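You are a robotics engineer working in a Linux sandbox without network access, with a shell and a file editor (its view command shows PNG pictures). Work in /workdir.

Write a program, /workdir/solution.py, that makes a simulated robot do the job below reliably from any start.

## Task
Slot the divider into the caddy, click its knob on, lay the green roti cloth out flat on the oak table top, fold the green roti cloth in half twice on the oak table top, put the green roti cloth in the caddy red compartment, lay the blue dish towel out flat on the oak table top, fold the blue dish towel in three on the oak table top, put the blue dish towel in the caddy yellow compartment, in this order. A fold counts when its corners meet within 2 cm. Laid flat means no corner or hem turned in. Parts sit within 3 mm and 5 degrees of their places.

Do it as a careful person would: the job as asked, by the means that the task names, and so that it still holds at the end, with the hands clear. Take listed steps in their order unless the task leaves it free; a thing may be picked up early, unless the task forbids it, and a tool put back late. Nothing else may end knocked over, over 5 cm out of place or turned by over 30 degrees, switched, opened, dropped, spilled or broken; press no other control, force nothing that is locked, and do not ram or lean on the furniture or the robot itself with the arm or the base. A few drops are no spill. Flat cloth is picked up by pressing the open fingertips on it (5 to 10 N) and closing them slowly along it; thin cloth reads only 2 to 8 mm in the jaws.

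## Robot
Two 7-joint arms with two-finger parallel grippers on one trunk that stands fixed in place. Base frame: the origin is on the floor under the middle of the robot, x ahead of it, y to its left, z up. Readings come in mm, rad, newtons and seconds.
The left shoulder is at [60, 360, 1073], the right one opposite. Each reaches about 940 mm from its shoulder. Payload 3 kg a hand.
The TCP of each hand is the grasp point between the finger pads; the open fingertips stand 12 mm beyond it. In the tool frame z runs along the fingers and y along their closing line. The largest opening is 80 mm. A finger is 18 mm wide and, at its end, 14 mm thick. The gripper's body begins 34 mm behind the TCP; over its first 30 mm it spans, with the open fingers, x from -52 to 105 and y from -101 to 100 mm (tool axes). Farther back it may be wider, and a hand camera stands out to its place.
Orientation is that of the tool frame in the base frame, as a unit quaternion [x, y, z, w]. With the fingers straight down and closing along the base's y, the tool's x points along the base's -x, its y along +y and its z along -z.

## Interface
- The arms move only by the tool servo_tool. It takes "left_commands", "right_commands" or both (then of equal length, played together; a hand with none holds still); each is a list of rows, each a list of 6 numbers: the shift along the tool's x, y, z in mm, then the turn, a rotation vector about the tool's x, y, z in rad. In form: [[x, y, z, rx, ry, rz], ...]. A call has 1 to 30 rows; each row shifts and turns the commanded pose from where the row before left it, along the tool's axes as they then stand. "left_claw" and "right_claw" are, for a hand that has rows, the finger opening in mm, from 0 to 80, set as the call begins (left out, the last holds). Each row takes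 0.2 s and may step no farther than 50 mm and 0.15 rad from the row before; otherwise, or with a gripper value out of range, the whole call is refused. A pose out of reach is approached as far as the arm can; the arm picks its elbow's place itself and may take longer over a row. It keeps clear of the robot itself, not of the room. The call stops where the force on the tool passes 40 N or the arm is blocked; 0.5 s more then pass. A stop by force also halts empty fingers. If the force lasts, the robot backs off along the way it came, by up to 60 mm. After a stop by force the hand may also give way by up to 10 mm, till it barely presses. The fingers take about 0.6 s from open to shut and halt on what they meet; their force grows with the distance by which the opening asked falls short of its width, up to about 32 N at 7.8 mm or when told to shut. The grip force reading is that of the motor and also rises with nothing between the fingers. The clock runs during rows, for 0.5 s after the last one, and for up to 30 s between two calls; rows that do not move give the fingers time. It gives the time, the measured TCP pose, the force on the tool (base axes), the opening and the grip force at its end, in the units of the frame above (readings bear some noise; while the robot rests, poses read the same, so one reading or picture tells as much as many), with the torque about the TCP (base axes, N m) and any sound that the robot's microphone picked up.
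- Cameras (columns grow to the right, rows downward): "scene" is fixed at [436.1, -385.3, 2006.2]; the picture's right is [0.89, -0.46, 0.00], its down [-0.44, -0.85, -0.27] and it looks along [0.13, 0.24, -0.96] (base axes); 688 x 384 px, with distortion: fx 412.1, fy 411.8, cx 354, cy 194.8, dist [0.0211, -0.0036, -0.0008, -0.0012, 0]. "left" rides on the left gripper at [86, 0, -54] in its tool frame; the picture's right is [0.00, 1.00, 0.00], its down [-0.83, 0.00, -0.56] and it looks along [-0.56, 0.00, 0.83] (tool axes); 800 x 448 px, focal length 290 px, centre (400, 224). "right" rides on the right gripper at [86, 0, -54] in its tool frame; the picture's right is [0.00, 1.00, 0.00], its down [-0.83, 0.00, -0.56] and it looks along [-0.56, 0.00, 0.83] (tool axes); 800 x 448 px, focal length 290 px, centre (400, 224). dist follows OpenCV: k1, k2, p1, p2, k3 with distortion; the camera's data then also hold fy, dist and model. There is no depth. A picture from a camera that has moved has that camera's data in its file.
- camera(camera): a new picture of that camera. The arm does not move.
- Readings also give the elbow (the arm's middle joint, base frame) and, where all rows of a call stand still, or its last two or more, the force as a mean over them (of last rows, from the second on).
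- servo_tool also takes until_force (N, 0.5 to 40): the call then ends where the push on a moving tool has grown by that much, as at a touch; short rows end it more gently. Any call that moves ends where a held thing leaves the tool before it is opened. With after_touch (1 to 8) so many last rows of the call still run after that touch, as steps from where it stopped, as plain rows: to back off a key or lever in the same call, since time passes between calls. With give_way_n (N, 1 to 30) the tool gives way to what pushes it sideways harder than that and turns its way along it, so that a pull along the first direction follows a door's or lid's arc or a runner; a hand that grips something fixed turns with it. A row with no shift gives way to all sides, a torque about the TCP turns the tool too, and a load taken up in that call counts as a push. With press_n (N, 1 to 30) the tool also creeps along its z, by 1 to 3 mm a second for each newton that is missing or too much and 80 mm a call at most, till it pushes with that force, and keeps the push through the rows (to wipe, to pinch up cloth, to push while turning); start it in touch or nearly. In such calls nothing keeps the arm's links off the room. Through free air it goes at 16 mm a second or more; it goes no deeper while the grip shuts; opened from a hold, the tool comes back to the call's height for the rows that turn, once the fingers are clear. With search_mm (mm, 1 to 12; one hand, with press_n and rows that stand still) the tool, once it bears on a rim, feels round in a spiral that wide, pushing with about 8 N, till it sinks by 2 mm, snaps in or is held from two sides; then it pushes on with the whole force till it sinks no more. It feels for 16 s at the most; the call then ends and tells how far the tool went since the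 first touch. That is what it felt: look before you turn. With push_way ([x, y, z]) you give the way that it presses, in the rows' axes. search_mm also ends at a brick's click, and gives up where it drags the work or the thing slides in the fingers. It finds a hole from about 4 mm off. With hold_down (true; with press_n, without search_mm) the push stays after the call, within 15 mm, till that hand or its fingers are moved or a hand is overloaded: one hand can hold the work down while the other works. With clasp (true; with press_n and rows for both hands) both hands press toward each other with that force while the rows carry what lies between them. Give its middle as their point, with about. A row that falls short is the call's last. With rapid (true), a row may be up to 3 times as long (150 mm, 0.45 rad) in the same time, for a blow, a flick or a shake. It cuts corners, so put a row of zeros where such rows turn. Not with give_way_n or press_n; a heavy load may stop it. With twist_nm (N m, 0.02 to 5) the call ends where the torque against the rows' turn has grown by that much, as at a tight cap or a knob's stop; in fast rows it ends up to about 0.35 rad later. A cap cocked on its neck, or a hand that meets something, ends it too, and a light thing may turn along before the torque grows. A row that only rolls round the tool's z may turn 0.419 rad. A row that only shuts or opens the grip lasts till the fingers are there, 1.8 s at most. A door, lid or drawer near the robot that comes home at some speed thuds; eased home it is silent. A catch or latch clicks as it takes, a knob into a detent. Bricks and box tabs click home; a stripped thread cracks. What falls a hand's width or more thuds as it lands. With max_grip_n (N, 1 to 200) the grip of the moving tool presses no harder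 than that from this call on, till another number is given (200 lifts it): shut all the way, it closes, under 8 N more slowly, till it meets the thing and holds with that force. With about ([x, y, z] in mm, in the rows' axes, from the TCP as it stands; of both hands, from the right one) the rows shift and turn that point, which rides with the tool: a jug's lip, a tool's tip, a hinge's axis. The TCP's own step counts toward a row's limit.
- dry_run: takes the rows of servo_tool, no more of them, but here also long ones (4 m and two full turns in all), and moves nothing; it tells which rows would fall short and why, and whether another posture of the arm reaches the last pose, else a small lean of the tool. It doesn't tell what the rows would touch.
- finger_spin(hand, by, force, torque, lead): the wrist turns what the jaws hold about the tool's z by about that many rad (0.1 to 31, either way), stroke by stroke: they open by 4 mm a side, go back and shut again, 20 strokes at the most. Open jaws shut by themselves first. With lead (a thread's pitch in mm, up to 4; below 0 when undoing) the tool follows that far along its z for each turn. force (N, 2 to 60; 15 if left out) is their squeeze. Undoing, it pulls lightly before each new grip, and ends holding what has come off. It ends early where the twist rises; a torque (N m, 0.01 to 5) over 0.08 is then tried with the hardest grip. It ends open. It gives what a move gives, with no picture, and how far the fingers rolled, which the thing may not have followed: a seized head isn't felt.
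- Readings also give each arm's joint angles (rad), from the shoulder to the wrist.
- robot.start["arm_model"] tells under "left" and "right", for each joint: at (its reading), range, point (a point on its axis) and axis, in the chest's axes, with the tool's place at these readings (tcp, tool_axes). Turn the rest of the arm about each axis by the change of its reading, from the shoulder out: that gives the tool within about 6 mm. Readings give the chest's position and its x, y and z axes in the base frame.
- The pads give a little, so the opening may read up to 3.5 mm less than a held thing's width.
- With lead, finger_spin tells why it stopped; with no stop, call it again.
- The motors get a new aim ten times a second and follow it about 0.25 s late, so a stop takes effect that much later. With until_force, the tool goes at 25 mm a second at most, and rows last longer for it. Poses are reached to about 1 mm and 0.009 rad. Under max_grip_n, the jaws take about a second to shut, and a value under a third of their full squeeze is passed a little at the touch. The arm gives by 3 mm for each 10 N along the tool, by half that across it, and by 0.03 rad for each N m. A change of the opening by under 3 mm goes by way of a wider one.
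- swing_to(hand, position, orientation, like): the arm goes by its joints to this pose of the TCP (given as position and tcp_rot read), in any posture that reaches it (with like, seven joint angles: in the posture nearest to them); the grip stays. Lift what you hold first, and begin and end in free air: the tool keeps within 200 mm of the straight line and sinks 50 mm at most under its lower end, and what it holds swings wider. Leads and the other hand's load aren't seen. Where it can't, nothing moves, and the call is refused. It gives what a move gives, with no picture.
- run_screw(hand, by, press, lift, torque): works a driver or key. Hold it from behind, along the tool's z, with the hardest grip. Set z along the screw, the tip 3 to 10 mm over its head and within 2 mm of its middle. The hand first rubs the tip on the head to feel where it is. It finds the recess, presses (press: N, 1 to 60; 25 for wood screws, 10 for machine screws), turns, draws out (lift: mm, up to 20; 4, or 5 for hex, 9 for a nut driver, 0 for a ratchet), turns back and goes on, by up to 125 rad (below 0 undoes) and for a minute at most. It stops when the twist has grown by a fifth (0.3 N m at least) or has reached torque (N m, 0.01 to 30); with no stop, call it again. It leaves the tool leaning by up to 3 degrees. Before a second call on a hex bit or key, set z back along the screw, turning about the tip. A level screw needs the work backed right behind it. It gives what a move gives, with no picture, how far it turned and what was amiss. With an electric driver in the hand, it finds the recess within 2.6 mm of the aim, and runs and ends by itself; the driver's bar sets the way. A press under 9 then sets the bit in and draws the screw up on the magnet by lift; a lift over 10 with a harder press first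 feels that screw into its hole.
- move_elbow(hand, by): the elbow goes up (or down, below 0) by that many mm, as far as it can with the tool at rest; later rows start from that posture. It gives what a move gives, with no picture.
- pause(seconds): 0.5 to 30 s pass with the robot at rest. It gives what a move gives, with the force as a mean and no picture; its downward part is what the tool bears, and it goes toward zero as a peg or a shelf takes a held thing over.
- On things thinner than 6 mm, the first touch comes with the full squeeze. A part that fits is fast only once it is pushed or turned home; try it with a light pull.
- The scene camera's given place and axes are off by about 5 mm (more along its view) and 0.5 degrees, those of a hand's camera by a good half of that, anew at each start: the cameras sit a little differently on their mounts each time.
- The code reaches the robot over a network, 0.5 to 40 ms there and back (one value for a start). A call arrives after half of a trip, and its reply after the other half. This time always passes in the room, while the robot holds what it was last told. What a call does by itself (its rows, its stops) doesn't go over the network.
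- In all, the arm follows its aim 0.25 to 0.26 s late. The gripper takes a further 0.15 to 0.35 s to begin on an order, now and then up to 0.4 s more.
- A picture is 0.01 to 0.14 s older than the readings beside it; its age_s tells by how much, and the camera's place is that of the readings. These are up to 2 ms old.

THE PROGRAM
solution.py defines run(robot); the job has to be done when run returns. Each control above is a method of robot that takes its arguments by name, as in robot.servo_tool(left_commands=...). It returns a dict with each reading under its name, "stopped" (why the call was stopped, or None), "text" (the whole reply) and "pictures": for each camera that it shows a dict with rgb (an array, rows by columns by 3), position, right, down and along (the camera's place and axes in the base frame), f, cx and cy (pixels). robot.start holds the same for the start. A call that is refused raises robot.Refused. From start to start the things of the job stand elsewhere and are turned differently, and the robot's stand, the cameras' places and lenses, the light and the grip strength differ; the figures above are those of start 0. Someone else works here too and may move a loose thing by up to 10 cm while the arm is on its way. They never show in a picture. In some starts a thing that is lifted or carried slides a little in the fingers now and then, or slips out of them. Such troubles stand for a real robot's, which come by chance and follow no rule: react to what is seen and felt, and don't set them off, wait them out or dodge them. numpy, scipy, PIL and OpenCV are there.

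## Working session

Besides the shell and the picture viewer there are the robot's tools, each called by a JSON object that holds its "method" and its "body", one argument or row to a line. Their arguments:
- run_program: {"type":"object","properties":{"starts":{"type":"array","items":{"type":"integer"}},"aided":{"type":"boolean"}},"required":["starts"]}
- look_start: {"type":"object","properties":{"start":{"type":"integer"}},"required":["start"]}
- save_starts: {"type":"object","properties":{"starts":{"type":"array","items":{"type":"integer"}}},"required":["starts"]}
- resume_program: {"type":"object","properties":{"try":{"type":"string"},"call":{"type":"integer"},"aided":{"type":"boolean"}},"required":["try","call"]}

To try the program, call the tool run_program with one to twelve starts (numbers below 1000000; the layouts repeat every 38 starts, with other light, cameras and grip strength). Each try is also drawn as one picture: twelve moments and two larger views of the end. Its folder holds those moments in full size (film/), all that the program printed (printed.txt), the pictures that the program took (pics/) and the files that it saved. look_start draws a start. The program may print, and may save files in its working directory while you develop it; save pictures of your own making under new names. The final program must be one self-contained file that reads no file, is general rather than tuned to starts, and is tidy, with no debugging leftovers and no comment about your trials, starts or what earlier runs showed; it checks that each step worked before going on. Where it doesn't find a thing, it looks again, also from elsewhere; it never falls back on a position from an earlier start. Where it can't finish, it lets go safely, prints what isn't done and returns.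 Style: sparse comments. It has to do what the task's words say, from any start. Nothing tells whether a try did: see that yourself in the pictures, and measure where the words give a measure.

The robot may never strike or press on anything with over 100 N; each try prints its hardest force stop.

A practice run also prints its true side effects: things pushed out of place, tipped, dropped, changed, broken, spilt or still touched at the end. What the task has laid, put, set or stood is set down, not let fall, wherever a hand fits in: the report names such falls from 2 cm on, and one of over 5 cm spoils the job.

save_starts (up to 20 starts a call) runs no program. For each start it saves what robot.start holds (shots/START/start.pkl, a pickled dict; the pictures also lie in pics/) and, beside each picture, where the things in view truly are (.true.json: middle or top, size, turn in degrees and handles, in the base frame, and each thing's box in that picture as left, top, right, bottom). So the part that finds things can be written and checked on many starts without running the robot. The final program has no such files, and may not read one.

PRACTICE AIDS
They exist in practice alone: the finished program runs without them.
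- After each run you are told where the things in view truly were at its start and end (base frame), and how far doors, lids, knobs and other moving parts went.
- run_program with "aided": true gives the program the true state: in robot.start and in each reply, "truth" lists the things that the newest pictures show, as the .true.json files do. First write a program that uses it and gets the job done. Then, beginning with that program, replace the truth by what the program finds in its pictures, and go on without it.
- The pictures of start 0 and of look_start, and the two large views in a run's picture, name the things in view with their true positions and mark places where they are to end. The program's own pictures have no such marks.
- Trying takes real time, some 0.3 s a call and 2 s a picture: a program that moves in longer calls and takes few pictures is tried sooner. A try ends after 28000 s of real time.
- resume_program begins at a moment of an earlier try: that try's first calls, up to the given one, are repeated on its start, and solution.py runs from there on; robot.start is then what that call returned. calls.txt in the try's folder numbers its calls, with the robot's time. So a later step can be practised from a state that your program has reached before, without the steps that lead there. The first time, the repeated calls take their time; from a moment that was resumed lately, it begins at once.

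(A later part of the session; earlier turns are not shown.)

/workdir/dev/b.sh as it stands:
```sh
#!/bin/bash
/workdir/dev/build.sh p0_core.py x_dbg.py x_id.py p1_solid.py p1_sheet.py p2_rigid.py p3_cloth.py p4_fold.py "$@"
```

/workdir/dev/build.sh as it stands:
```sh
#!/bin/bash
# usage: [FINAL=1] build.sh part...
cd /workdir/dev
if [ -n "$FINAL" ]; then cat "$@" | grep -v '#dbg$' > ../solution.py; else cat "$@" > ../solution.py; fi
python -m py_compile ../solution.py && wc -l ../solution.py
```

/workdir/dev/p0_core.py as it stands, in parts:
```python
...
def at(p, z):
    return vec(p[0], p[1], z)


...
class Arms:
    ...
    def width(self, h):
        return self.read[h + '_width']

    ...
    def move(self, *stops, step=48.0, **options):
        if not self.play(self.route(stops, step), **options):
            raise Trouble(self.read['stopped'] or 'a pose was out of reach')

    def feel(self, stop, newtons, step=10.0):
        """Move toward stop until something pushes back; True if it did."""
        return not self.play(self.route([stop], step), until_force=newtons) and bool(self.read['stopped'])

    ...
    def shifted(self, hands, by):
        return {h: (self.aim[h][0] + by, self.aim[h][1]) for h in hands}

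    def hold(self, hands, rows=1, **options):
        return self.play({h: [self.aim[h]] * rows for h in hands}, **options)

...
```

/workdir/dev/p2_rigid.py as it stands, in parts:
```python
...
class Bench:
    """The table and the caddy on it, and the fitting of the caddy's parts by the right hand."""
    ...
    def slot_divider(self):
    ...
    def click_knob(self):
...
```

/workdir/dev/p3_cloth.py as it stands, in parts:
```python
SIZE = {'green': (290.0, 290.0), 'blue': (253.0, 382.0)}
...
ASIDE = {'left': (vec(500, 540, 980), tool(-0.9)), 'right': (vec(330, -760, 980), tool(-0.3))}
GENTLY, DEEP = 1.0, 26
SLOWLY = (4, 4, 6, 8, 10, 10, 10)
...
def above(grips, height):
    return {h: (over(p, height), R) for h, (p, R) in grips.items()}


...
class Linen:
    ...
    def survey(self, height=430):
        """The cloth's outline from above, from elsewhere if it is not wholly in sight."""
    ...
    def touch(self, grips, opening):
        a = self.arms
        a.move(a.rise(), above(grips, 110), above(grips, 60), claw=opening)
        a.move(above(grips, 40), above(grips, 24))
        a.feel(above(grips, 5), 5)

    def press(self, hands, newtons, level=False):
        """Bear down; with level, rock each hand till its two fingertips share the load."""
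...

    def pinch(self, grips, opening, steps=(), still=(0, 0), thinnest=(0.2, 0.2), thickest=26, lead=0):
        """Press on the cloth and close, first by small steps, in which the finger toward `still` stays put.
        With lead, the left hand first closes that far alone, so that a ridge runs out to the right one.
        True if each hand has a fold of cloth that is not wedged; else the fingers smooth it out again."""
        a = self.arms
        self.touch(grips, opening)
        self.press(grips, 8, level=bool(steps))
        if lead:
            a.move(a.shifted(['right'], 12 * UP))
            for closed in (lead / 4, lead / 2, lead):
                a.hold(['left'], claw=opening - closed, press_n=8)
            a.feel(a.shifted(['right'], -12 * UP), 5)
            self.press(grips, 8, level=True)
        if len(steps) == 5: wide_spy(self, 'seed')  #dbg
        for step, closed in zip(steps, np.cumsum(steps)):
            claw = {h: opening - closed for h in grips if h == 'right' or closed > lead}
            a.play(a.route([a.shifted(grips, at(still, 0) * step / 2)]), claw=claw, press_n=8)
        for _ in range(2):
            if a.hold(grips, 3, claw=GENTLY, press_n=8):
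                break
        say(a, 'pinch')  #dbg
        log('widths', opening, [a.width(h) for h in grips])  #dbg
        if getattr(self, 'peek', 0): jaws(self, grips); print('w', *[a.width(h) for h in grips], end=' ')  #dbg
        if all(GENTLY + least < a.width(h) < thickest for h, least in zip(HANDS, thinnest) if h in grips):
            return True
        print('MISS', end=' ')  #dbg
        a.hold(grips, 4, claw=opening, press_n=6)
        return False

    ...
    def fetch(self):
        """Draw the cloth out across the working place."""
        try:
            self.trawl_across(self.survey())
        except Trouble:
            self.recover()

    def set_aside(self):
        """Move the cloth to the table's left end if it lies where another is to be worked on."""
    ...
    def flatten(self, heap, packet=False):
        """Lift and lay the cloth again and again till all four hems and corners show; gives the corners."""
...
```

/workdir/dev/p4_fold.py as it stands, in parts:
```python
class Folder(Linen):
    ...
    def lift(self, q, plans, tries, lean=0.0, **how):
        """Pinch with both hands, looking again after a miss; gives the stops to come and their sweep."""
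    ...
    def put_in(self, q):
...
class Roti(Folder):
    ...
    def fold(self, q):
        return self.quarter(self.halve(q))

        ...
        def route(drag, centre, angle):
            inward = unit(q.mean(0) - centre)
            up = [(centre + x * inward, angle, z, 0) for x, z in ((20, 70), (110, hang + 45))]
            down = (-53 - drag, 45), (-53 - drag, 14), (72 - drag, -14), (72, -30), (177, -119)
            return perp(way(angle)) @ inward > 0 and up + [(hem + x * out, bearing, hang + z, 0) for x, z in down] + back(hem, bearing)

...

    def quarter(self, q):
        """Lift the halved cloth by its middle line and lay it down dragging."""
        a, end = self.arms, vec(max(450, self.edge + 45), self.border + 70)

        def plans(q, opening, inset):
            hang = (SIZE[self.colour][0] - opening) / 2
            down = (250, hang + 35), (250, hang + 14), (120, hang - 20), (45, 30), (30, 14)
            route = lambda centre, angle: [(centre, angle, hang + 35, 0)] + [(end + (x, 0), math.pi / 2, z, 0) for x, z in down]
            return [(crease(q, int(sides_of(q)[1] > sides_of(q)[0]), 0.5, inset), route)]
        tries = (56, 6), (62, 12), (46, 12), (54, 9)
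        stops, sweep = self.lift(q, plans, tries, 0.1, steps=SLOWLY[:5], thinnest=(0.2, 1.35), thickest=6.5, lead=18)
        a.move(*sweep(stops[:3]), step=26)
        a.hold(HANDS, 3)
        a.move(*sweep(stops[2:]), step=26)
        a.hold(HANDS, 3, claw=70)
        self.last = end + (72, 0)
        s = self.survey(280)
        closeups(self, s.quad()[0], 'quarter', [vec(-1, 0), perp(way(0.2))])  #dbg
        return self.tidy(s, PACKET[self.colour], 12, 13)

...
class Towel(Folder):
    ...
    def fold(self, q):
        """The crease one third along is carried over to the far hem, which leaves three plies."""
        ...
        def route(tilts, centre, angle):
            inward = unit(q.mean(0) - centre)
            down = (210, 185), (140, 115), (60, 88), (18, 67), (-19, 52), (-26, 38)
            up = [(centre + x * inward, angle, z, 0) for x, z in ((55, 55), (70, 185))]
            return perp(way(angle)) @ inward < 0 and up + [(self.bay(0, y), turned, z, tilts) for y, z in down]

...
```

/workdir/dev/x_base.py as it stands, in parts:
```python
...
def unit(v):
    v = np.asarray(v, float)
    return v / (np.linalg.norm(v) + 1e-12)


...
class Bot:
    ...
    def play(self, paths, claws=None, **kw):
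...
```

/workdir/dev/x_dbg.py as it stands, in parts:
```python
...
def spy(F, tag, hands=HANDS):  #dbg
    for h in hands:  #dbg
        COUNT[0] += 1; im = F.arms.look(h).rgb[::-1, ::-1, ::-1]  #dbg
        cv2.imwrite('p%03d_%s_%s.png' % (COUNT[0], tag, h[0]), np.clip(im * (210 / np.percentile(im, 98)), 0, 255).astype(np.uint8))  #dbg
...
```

View /workdir/view/a.png

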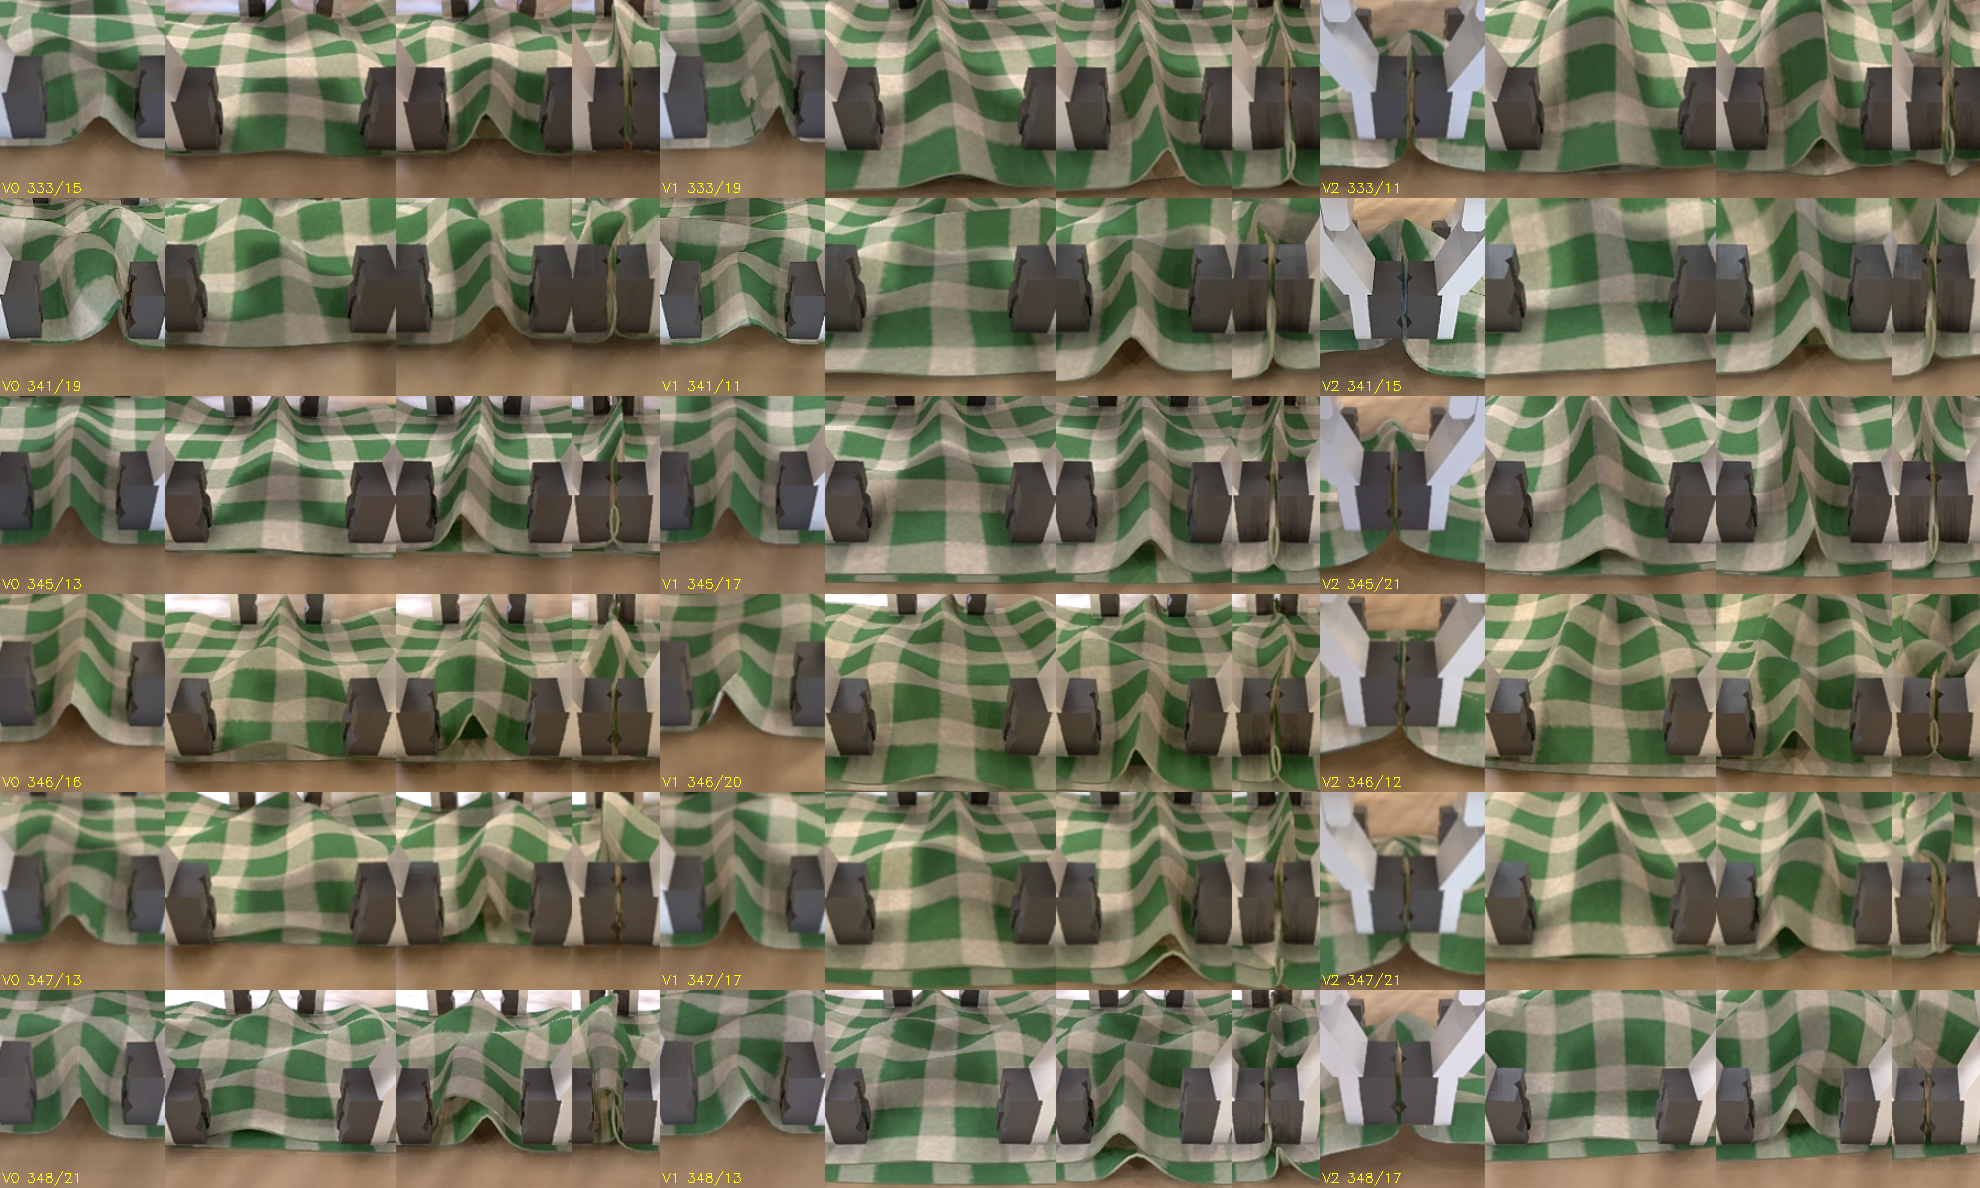

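```bash
cd /workdir; python - <<'E'
p='/workdir/dev/p3_cloth.py'; s=open(p).read()
i,j=s.index("    def pinch(self"),s.index("        for _ in range(2):\n            if a.hold(grips, 3, claw=GENTLY")
s=s[:i]+'''    def pinch(self, grips, opening, steps=(), still=(0, 0), thinnest=(0.2, 0.2), thickest=26, approach=None):
        """Press on the cloth and close, first by small steps, in which the finger toward `still` stays put.
        True if each hand has a fold of cloth that is not wedged; else the fingers smooth it out again."""
        a = self.arms
        (approach or self.touch)(grips, opening)
        self.press(grips, 8, level=bool(steps))
        if approach: spy(self, 'Z_c', ['right'])  #dbg
        for step, closed in zip(steps, np.cumsum(steps)):
            claw = {h: opening - closed for h in grips if a.width(h) > opening - closed + 3}
            a.play(a.route([a.shifted(grips, at(still, 0) * step / 2)]), claw=claw, press_n=8)
            if approach and closed == 14: spy(self, 'Z_d', ['right'])  #dbg
'''+s[j:]
s=s.replace("GENTLY, DEEP = 1.0, 26","GENTLY, NARROW, DEEP = 1.0, 43.5, 26")
open(p,'w').write(s)
p='/workdir/dev/p4_fold.py'; s=open(p).read()
s=s.replace('''    def quarter(self, q):
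''','''    def raise_ridge(self, grips, opening):
        """Narrow jaws start the crease on its line, from the closed side on; the right hand then straddles its open end."""
        a, (left, _), (right, R) = self.arms, grips['left'], grips['right']
        inner, outer = {'right': (left + 104 * unit(right - left), R)}, {'right': (right, R)}
        self.touch({**grips, **inner}, NARROW)
        a.move(above(inner, 16))
        self.press(['left'], 8, level=True)
        for closed in (4, 9, 16, 26):
            a.hold(['left'], claw=NARROW - closed, press_n=8)
        a.feel(above(inner, 5), 5)
        self.press(grips, 10, level=True)
        spy(self, 'Z_a')  #dbg
        for closed in (4, 8, 14):
            a.hold(grips, claw={'right': NARROW - closed}, press_n=10)
        spy(self, 'Z_b', ['right'])  #dbg
        a.move(above(inner, 14))
        a.move(above(outer, 14), claw=opening, step=10)
        a.feel(above(outer, 5), 5)

    def quarter(self, q):
''')
s=s.replace('''        tries = (56, 6), (62, 12), (46, 12), (54, 9)
        stops, sweep = self.lift(q, plans, tries, 0.1, steps=SLOWLY[:5], thinnest=(0.2, 1.35), thickest=6.5, lead=18)
''','''        tries = (56, 9), (50, 11), (44, 9)
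        stops, sweep = self.lift(q, plans, tries, 0.17, steps=SLOWLY[:6], thickest=6.5, approach=self.raise_ridge)
''')
s=s.replace("hang = (SIZE[self.colour][0] - opening) / 2\n            down = (250","hang = (SIZE[self.colour][0] - NARROW) / 2\n            down = (250")
open(p,'w').write(s)
E
cat > dev/x_q.py <<'E'


PATIENCE = 330
class Lab(Roti):
    def flaws(self, s):
        short, blunt = Roti.flaws(self, s)
        return short - 4, blunt - 4 * (blunt < 14)


def run(robot):
    arms = Arms(robot)
    bench = Bench(arms)
    bench.survey(); bench.slot_divider(); bench.click_knob()
    roti, towel = Lab(bench), Towel(bench)
    roti.fetch(); towel.set_aside()
    try:
        roti.slack = 10
        roti.put_in(roti.fold(roti.flatten(False)))
    except Trouble as e:
        print(e)
E
dev/b.sh x_q.py; timeout 300 python dev/t_mock3.py 2>&1 | tail
```

```text
1721 ../solution.py
0 green 14 [680. -50.] ok  [0. 0.] | 0 blue 0 [680. -50.] ok  [0. 0.] | 
29 green 14 [780.   0.] ok  [0. 0.] | 29 blue 0 [780.   0.] ok  [0. 0.] | 
26 green 14 [580. -50.] ok  [0. 0.] | 26 blue 0 [580. -50.] ok  [0. 0.] | 
3 green 14 [730. -50.] ok  [0. 0.] | 3 blue 0 [730. -50.] ok  [0. 0.] | 
4 green 14 [630.   0.] ok  [0. 0.] | 4 blue 0 [630.   0.] ok  [0. 0.] | 
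5 green 14 [630.   0.] ok  [0. 0.] | 5 blue 0 [630.   0.] ok  [0. 0.] | 
```

```bash
cd /workdir; ls dev | head -100; wc -l solution.py dev/p*.py; tail -60 solution.py
```

```text
after.py
b.sh
build.sh
crop.py
fl.py
gv.py
lab.py
labfn.py
labm.sh
labv.py
lg.sh
lk.py
mock.py
mock2.py
mos.py
old_p0_v047.py
old_p1s_v044.py
old_p2_v039.py
old_p2_v043.py
old_p3_v039.py
old_p3_v040.py
old_p3_v043.py
old_p3_v044.py
old_p3_v045.py
old_p3_v046.py
old_p3_v047.py
old_p3_v048.py
old_p3_v1.py
old_p3_v2.py
old_p3_v3.py
old_p4_v039.py
old_p4_v040.py
old_p4_v043.py
old_p4_v044.py
old_p4_v045.py
old_p4_v046.py
old_p4_v047.py
old_p4_v048.py
old_p4_v1.py
old_p4_v2.py
p0_core.py
p1_sheet.py
p1_solid.py
p2_rigid.py
p3_cloth.py
p4_fold.py
p5_main.py
seq.py
sol_040.py
sol_048.py
summ.py
t_b3.py
t_blue.py
t_col.py
t_cor.py
t_ear.py
t_flat.py
t_gap.py
t_h2.py
t_half.py
t_hang.py
t_land.py
t_legs.py
t_lib.py
t_mock.py
t_mock2.py
t_mock3.py
t_mock4.py
t_mock5.py
t_opt.py
t_pk.py
t_q.py
t_q2.py
t_quad.py
t_seq2.py
t_shut.py
t_v.py
t_wedge.py
x1.py
x10.py
x11.py
x12.py
x13.py
x14.py
x15.py
x16.py
x2.py
x3.py
x4.py
x5.py
x6.py
x7.py
x8.py
x9.py
x_base.py
x_dbg.py
x_id.py
x_lab2.py
x_lab3.py
x_m.py
  1721 solution.py
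   284 dev/p0_core.py
   113 dev/p1_sheet.py
   198 dev/p1_solid.py
   324 dev/p2_rigid.py
   428 dev/p3_cloth.py
   263 dev/p4_fold.py
    33 dev/p5_main.py
  3364 total

class Towel(Folder):
    colour, spill = 'blue', 19

    def fold(self, q):
        """The crease one third along is carried over to the far hem, which leaves three plies."""
        def plans(q, opening, inset):
            hem = (q[1] + q[2]) / 2

            def arc(c, angle):
                ahead, r = unit(hem - c), (norm(hem - c) + 7 - opening) / 2
                return [(c + ahead * r * (1 - math.cos(t)), angle, (r + 12) * math.sin(t) ** 0.9, 0)
                        for t in np.linspace(0, math.pi, 11)[1:-1]] + [(c + ahead * 2 * r, angle, 14, 0)]
            return [(crease(q, 0, 1 / 3, inset), arc)]
        stops, sweep = self.lift(q, plans, ((58, 18), (46, 22), (64, 16), (50, 18)), steps=SLOWLY[:5], thickest=5.5)
        self.arms.move(*sweep(stops), step=26)
        self.arms.hold(HANDS, 3, claw=66)
        self.last = (q[1] + q[2] + q.mean(0)) / 3
        return self.tidy(self.survey(360), PACKET[self.colour], 16, 18)

    def stow(self, q):
        """Pinch all plies at the near side, turn, and draw the packet in over the caddy's rim."""
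        a, turned = self.arms, heading(self.bench.caddy[1][:, 0]) + math.pi

        def route(tilts, centre, angle):
            inward = unit(q.mean(0) - centre)
            down = (210, 185), (140, 115), (60, 88), (18, 67), (-19, 52), (-26, 38)
            up = [(centre + x * inward, angle, z, 0) for x, z in ((55, 55), (70, 185))]
            return perp(way(angle)) @ inward < 0 and up + [(self.bay(0, y), turned, z, tilts) for y, z in down]

        def plans(q, opening, inset):
            ends = crease(q, 0, inset / sides_of(q)[0], sides_of(q)[3] / 2 - 104)
            return [(ends, partial(route, vec(*tilts))) for tilts in ((0.35, 0.35), (0.35, 0.15), (0.2, 0.15), (0.2, 0))]
        stops, sweep = self.lift(q, plans, ((60, 21), (60, 24)), steps=SLOWLY, still=unit(q[1] + q[2] - q[0] - q[3]))
        a.move(*sweep(stops[:4]), step=28)
        a.hold(HANDS, 2)
        spy(self, 'hang')  #dbg
        a.move(*sweep(stops[3:]), step=22)
        spy(self, 'down')  #dbg
        a.hold(HANDS, 3, claw=56)


PATIENCE = 330
class Lab(Roti):
    def flaws(self, s):
        short, blunt = Roti.flaws(self, s)
        return short - 4, blunt - 4 * (blunt < 14)


def run(robot):
    arms = Arms(robot)
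    bench = Bench(arms)
    bench.survey(); bench.slot_divider(); bench.click_knob()
    roti, towel = Lab(bench), Towel(bench)
    roti.fetch(); towel.set_aside()
    try:
        roti.slack = 10
        roti.put_in(roti.fold(roti.flatten(False)))
    except Trouble as e:
        print(e)
```

{"method": "run_program", "body": {
  "starts": [341,343,344,345,346,347,348,333]
}}

```text
start 341: the program ran to its end; ended at 403 s after 234 calls; force stops 2, the hardest at 40 N; side effects: none; picture: runs/050_start341/film.png
truly, at the start (base frame, mm): caddy divider middle [708.0, -230.0, 767.0], turned -7.0 degrees; divider knob middle [679.0, 71.0, 742.0], turned 130.0 degrees; green roti cloth middle [449.0, 327.0, 745.0]; oak table top top [630.0, 0.0, 730.0], turned -90.0 degrees; caddy red compartment top [480.0, -417.0, 736.0], turned -90.0 degrees; blue dish towel middle [697.0, 285.0, 747.0]; divider holder middle [708.0, -230.0, 741.0], turned -97.0 degrees; linen caddy middle [480.0, -328.0, 755.0], turned -90.0 degrees
truly, at the end (base frame, mm): caddy divider middle [479.0, -321.0, 767.0], turned -90.0 degrees; divider knob middle [479.0, -321.0, 799.0], turned 99.0 degrees; green roti cloth middle [441.0, -422.0, 744.0]; oak table top top [630.0, 0.0, 730.0], turned -90.0 degrees; caddy red compartment top [479.0, -419.0, 736.0], turned -90.0 degrees; blue dish towel middle [656.0, 458.0, 741.0]; caddy yellow compartment top [479.0, -232.0, 736.0], turned -90.0 degrees; linen caddy middle [479.0, -330.0, 755.0], turned -90.0 degrees; turmeric cup middle [575.0, 675.0, 753.0], turned -90.0 degrees; divider holder middle [709.0, -230.0, 741.0], turned -98.0 degrees; saffron cup middle [660.0, 675.0, 753.0], turned -90.0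 degrees; sumac cup middle [575.0, 755.0, 753.0], turned -90.0 degrees; cumin cup middle [660.0, 755.0, 753.0], turned -90.0 degrees
RETRY RETRY onel onel | 30 onel | 33 next | 37 hem | 82 d10 g10 s9 w 2.1 1.9 (7 5 L279 o6,-20 s16) [ 292 135 293 145 d12 s38 ] w 4.1 3.1 [ 154 148 153 148 d4 s0 ] w 8.4 [ 151 153 147 137 d8 s0 ]

start 343: the program ran to its end; ended at 457 s after 254 calls; force stops 0; side effects: none; picture: runs/050_start343/film.png
truly, at the start (base frame, mm): caddy divider middle [833.0, -291.0, 767.0], turned -5.0 degrees; divider knob middle [762.0, 3.0, 742.0], turned 132.0 degrees; green roti cloth middle [528.0, 319.0, 747.0]; oak table top top [680.0, -50.0, 730.0], turned -90.0 degrees; caddy red compartment top [530.0, -467.0, 736.0], turned -90.0 degrees; blue dish towel middle [829.0, 236.0, 747.0]; caddy yellow compartment top [530.0, -280.0, 736.0], turned -90.0 degrees; linen caddy middle [530.0, -378.0, 755.0], turned -90.0 degrees; divider holder middle [833.0, -291.0, 741.0], turned -95.0 degrees; turmeric cup middle [625.0, 625.0, 753.0], turned -90.0 degrees; chilli cup middle [540.0, 625.0, 753.0], turned -90.0 degrees
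truly, at the end (base frame, mm): caddy divider middle [530.0, -370.0, 767.0], turned -90.0 degrees; divider knob middle [530.0, -370.0, 799.0], turned 104.0 degrees; green roti cloth middle [519.0, -454.0, 750.0]; oak table top top [680.0, -50.0, 730.0], turned -90.0 degrees; caddy red compartment top [530.0, -467.0, 736.0], turned -90.0 degrees; blue dish towel middle [646.0, 421.0, 741.0]; caddy yellow compartment top [530.0, -280.0, 736.0], turned -90.0 degrees; linen caddy middle [530.0, -377.0, 755.0], turned -90.0 degrees; chilli cup middle [540.0, 625.0, 753.0], turned -90.0 degrees; turmeric cup middle [625.0, 625.0, 753.0], turned -90.0 degrees; nigella cup middle [540.0, 705.0, 753.0], turned -90.0 degrees; saffron cup middle [710.0, 625.0, 753.0], turned -90.0 degrees; sumac cup middle [625.0, 705.0, 753.0], turned -90.0 degrees; divider holder middle [834.0, -291.0, 741.0], turned -95.0 degrees; cumin cup middle [710.0, 705.0, 753.0], turned -90.0 degrees
onel onel | 33 MISS hem | 35 next | 55 hem | 64 hem | 63 hem | 83 d6 g7 s12 w 2.3 1.8 (6 4 L286 o-8,-5 s-4) [ 293 146 292 147 d6 s0 ] w 3.8 3.2 [ 153 144 147 150 d8 s0 ] relax w 9.7 [ 124 222 238 99 d30 s0 ] its corners do not meet (outline 124, 222, 238, 99 mm)

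start 344: the program ran to its end; ended at 422 s after 264 calls; force stops 0; side effects: none; picture: runs/050_start344/film.png
truly, at the start (base frame, mm): caddy divider middle [735.0, -348.0, 767.0], turned -2.0 degrees; divider knob middle [766.0, -163.0, 742.0], turned -95.0 degrees; green roti cloth middle [489.0, 326.0, 748.0]; oak table top top [680.0, -50.0, 730.0], turned -90.0 degrees; caddy red compartment top [530.0, -467.0, 736.0], turned -90.0 degrees; blue dish towel middle [746.0, 284.0, 749.0]; caddy yellow compartment top [530.0, -280.0, 736.0], turned -90.0 degrees
truly, at the end (base frame, mm): caddy divider middle [530.0, -371.0, 767.0], turned -90.0 degrees; divider knob middle [530.0, -371.0, 799.0], turned -111.0 degrees; green roti cloth middle [475.0, -476.0, 743.0]; oak table top top [680.0, -50.0, 730.0], turned -90.0 degrees; caddy red compartment top [530.0, -469.0, 736.0], turned -90.0 degrees; blue dish towel middle [664.0, 396.0, 743.0]; caddy yellow compartment top [530.0, -282.0, 736.0], turned -90.0 degrees; linen caddy middle [530.0, -379.0, 755.0], turned -90.0 degrees; chilli cup middle [540.0, 625.0, 753.0], turned -90.0 degrees; divider holder middle [736.0, -348.0, 741.0], turned -92.0 degrees; turmeric cup middle [625.0, 625.0, 753.0], turned -90.0 degrees; nigella cup middle [540.0, 705.0, 753.0], turned -90.0 degrees; saffron cup middle [710.0, 625.0, 753.0], turned -90.0 degrees; sumac cup middle [625.0, 705.0, 753.0], turned -90.0 degrees; cumin cup middle [710.0, 705.0, 753.0], turned -90.0 degrees
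RETRY onel onel | 33 MISS next | 33 skew | 46 hem | 82 d4 g4 s6 w 2.0 2.0 (5 4 L290 o-4,13 s1) [ 293 144 291 140 d7 s0 ] w 4.6 8.9 MISS [ 284 143 292 143 ] w 2.8 3.4 [ 163 161 148 145 d17 s37 ] w 8.3 [ 165 164 148 124 d22 s38 ]

start 345: the program ran to its end; ended at 347 s after 182 calls; force stops 2, the hardest at 40 N; side effects: roti cloth is still touched; picture: runs/050_start345/film.png
truly, at the start (base frame, mm): caddy divider middle [825.0, -290.0, 767.0], turned 1.0 degrees; divider knob middle [891.0, -233.0, 742.0], turned -30.0 degrees; green roti cloth middle [514.0, 340.0, 749.0]; oak table top top [730.0, -50.0, 730.0], turned -90.0 degrees; caddy red compartment top [580.0, -467.0, 736.0], turned -90.0 degrees; blue dish towel middle [775.0, 154.0, 747.0]; caddy yellow compartment top [580.0, -280.0, 736.0], turned -90.0 degrees; linen caddy middle [580.0, -378.0, 755.0], turned -90.0 degrees
truly, at the end (base frame, mm): caddy divider middle [578.0, -371.0, 767.0], turned -90.0 degrees; divider knob middle [578.0, -371.0, 799.0], turned -39.0 degrees; green roti cloth middle [599.0, 99.0, 732.0]; oak table top top [730.0, -50.0, 730.0], turned -90.0 degrees; caddy red compartment top [578.0, -468.0, 736.0], turned -90.0 degrees; blue dish towel middle [702.0, 401.0, 742.0]; caddy yellow compartment top [578.0, -281.0, 736.0], turned -90.0 degrees; divider holder middle [825.0, -290.0, 741.0], turned -89.0 degrees; linen caddy middle [578.0, -379.0, 755.0], turned -90.0 degrees; saffron cup middle [760.0, 625.0, 753.0], turned -90.0 degrees; turmeric cup middle [675.0, 625.0, 753.0], turned -90.0 degrees
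onel onel | 21 next | 31 next relax | 31 next | 31 onel MISS | 31 next | 70 hem | 82 d12 g15 s7 hemX it would not lie flat

start 346: the program ran to its end; ended at 408 s after 245 calls; force stops 0; side effects: none; picture: runs/050_start346/film.png
truly, at the start (base frame, mm): caddy divider middle [688.0, -251.0, 767.0], turned 4.0 degrees; divider knob middle [891.0, -215.0, 742.0], turned 141.0 degrees; green roti cloth middle [405.0, 388.0, 747.0]; oak table top top [630.0, 0.0, 730.0], turned -90.0 degrees; caddy red compartment top [480.0, -417.0, 736.0], turned -90.0 degrees; blue dish towel middle [793.0, 269.0, 747.0]; caddy yellow compartment top [480.0, -230.0, 736.0], turned -90.0 degrees; linen caddy middle [480.0, -328.0, 755.0], turned -90.0 degrees
truly, at the end (base frame, mm): caddy divider middle [480.0, -319.0, 767.0], turned -90.0 degrees; divider knob middle [480.0, -319.0, 799.0], turned 131.0 degrees; green roti cloth middle [528.0, 54.0, 736.0]; oak table top top [630.0, 0.0, 730.0], turned -90.0 degrees; caddy red compartment top [479.0, -417.0, 736.0], turned -90.0 degrees; blue dish towel middle [648.0, 449.0, 740.0]; caddy yellow compartment top [480.0, -230.0, 736.0], turned -90.0 degrees; linen caddy middle [479.0, -328.0, 755.0], turned -90.0 degrees; divider holder middle [688.0, -251.0, 741.0], turned -87.0 degrees
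relax onel onel | 44 next | 48 hem | 64 hem | 83 d3 g3 s6 w 2.1 1.4 (3 4 L291 o10,11 s4) [ 290 135 294 137 d5 s23 ] w 2.6 8.0 MISS [ 284 146 292 141 ] w 2.7 2.8 [ 167 156 145 160 d17 s58 ] its corners do not meet (outline 167, 156, 145, 160 mm)

start 347: the program ran to its end; ended at 384 s after 213 calls; force stops 0; side effects: none; picture: runs/050_start347/film.png
truly, at the start (base frame, mm): caddy divider middle [713.0, -208.0, 767.0], turned 4.0 degrees; divider knob middle [868.0, -226.0, 742.0], turned 97.0 degrees; green roti cloth middle [453.0, 317.0, 751.0]; oak table top top [630.0, 0.0, 730.0], turned -90.0 degrees; caddy red compartment top [480.0, -417.0, 736.0], turned -90.0 degrees; blue dish towel middle [770.0, 308.0, 749.0]; caddy yellow compartment top [480.0, -230.0, 736.0], turned -90.0 degrees; linen caddy middle [480.0, -328.0, 755.0], turned -90.0 degrees
truly, at the end (base frame, mm): caddy divider middle [479.0, -320.0, 767.0], turned -90.0 degrees; divider knob middle [479.0, -320.0, 799.0], turned 87.0 degrees; green roti cloth middle [423.0, -427.0, 742.0]; oak table top top [630.0, 0.0, 730.0], turned -90.0 degrees; caddy red compartment top [479.0, -418.0, 736.0], turned -90.0 degrees; blue dish towel middle [674.0, 501.0, 743.0]; caddy yellow compartment top [479.0, -231.0, 736.0], turned -90.0 degrees; linen caddy middle [479.0, -328.0, 755.0], turned -90.0 degrees; saffron cup middle [660.0, 675.0, 753.0], turned -90.0 degrees; divider holder middle [713.0, -208.0, 741.0], turned -86.0 degrees; sumac cup middle [575.0, 755.0, 753.0], turned -90.0 degrees; cumin cup middle [660.0, 755.0, 753.0], turned -90.0 degrees
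onel onel | 25 MISS skew | 34 hem | 57 hem | 82 d2 g0 s9 w 2.1 2.3 (5 9 L289 o-8,-18 s-4) [ 289 143 291 145 d3 s0 ] w 1.9 2.9 [ 148 158 155 144 d10 s21 ] relax w 6.4 [ 149 162 151 150 d12 s44 ] its corners do not meet (outline 149, 162, 151, 150 mm)

start 348: the program ran to its end; ended at 351 s after 208 calls; force stops 0; side effects: none; picture: runs/050_start348/film.png
truly, at the start (base frame, mm): caddy divider middle [795.0, -190.0, 767.0], turned 19.0 degrees; divider knob middle [576.0, -91.0, 742.0], turned 66.0 degrees; green roti cloth middle [467.0, 361.0, 747.0]; oak table top top [680.0, -50.0, 730.0], turned -90.0 degrees; caddy red compartment top [530.0, -467.0, 736.0], turned -90.0 degrees; blue dish towel middle [790.0, 174.0, 751.0]; caddy yellow compartment top [530.0, -280.0, 736.0], turned -90.0 degrees; linen caddy middle [530.0, -378.0, 755.0], turned -90.0 degrees
truly, at the end (base frame, mm): caddy divider middle [531.0, -370.0, 767.0], turned -90.0 degrees; divider knob middle [531.0, -370.0, 799.0], turned 39.0 degrees; green roti cloth middle [522.0, -459.0, 749.0]; oak table top top [680.0, -50.0, 730.0], turned -90.0 degrees; caddy red compartment top [530.0, -468.0, 736.0], turned -90.0 degrees; blue dish towel middle [722.0, 448.0, 740.0]; caddy yellow compartment top [530.0, -281.0, 736.0], turned -90.0 degrees; linen caddy middle [530.0, -378.0, 755.0], turned -90.0 degrees; divider holder middle [795.0, -190.0, 741.0], turned -71.0 degrees
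onel onel | 30 skew | 56 hem | 81 d5 g3 s9 w 2.7 2.0 (3 4 L289 o1,-3 s16) [ 292 144 291 142 d2 s0 ] w 4.4 4.9 [ 158 154 148 147 d12 s26 ] relax w 9.9 [ 126 180 195 101 d26 s16 ] its corners do not meet (outline 126, 180, 195, 101 mm)

start 333: the program ran to its end; ended at 437 s after 247 calls; force stops 1, the hardest at 40 N; side effects: none; picture: runs/050_start333/film.png
truly, at the start (base frame, mm): caddy divider middle [901.0, -134.0, 767.0], turned 22.0 degrees; divider knob middle [792.0, -43.0, 742.0], turned -105.0 degrees; green roti cloth middle [577.0, 400.0, 749.0]; oak table top top [780.0, 0.0, 730.0], turned -90.0 degrees; caddy red compartment top [630.0, -417.0, 736.0], turned -90.0 degrees; blue dish towel middle [860.0, 339.0, 747.0]; caddy yellow compartment top [630.0, -230.0, 736.0], turned -90.0 degrees; linen caddy middle [630.0, -328.0, 755.0], turned -90.0 degrees; chilli cup middle [640.0, 675.0, 753.0], turned -90.0 degrees
truly, at the end (base frame, mm): caddy divider middle [629.0, -321.0, 767.0], turned -90.0 degrees; divider knob middle [629.0, -321.0, 799.0], turned -128.0 degrees; green roti cloth middle [571.0, -419.0, 740.0]; oak table top top [780.0, 0.0, 730.0], turned -90.0 degrees; caddy red compartment top [630.0, -418.0, 736.0], turned -90.0 degrees; blue dish towel middle [724.0, 441.0, 742.0]; caddy yellow compartment top [630.0, -231.0, 736.0], turned -90.0 degrees; linen caddy middle [630.0, -328.0, 755.0], turned -90.0 degrees; chilli cup middle [640.0, 675.0, 753.0], turned -90.0 degrees; turmeric cup middle [725.0, 675.0, 753.0], turned -90.0 degrees; nigella cup middle [640.0, 755.0, 753.0], turned -90.0 degrees; divider holder middle [912.0, -128.0, 741.0], turned -68.0 degrees; sumac cup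 middle [725.0, 755.0, 753.0], turned -90.0 degrees; saffron cup middle [810.0, 675.0, 753.0], turned -90.0 degrees
onel onel | 27 next | 34 MISS hem | 34 next | 59 hem | 74 d23 g26 s43 hem | 82 d8 g10 s7 w 1.7 1.8 (3 8 L285 o-18,-22 s3) [ 290 146 293 143 d3 s0 ] w 3.3 3.0 [ 160 151 149 149 d9 s29 ] w 2.5 [ 157 151 154 146 d7 s0 ]
```

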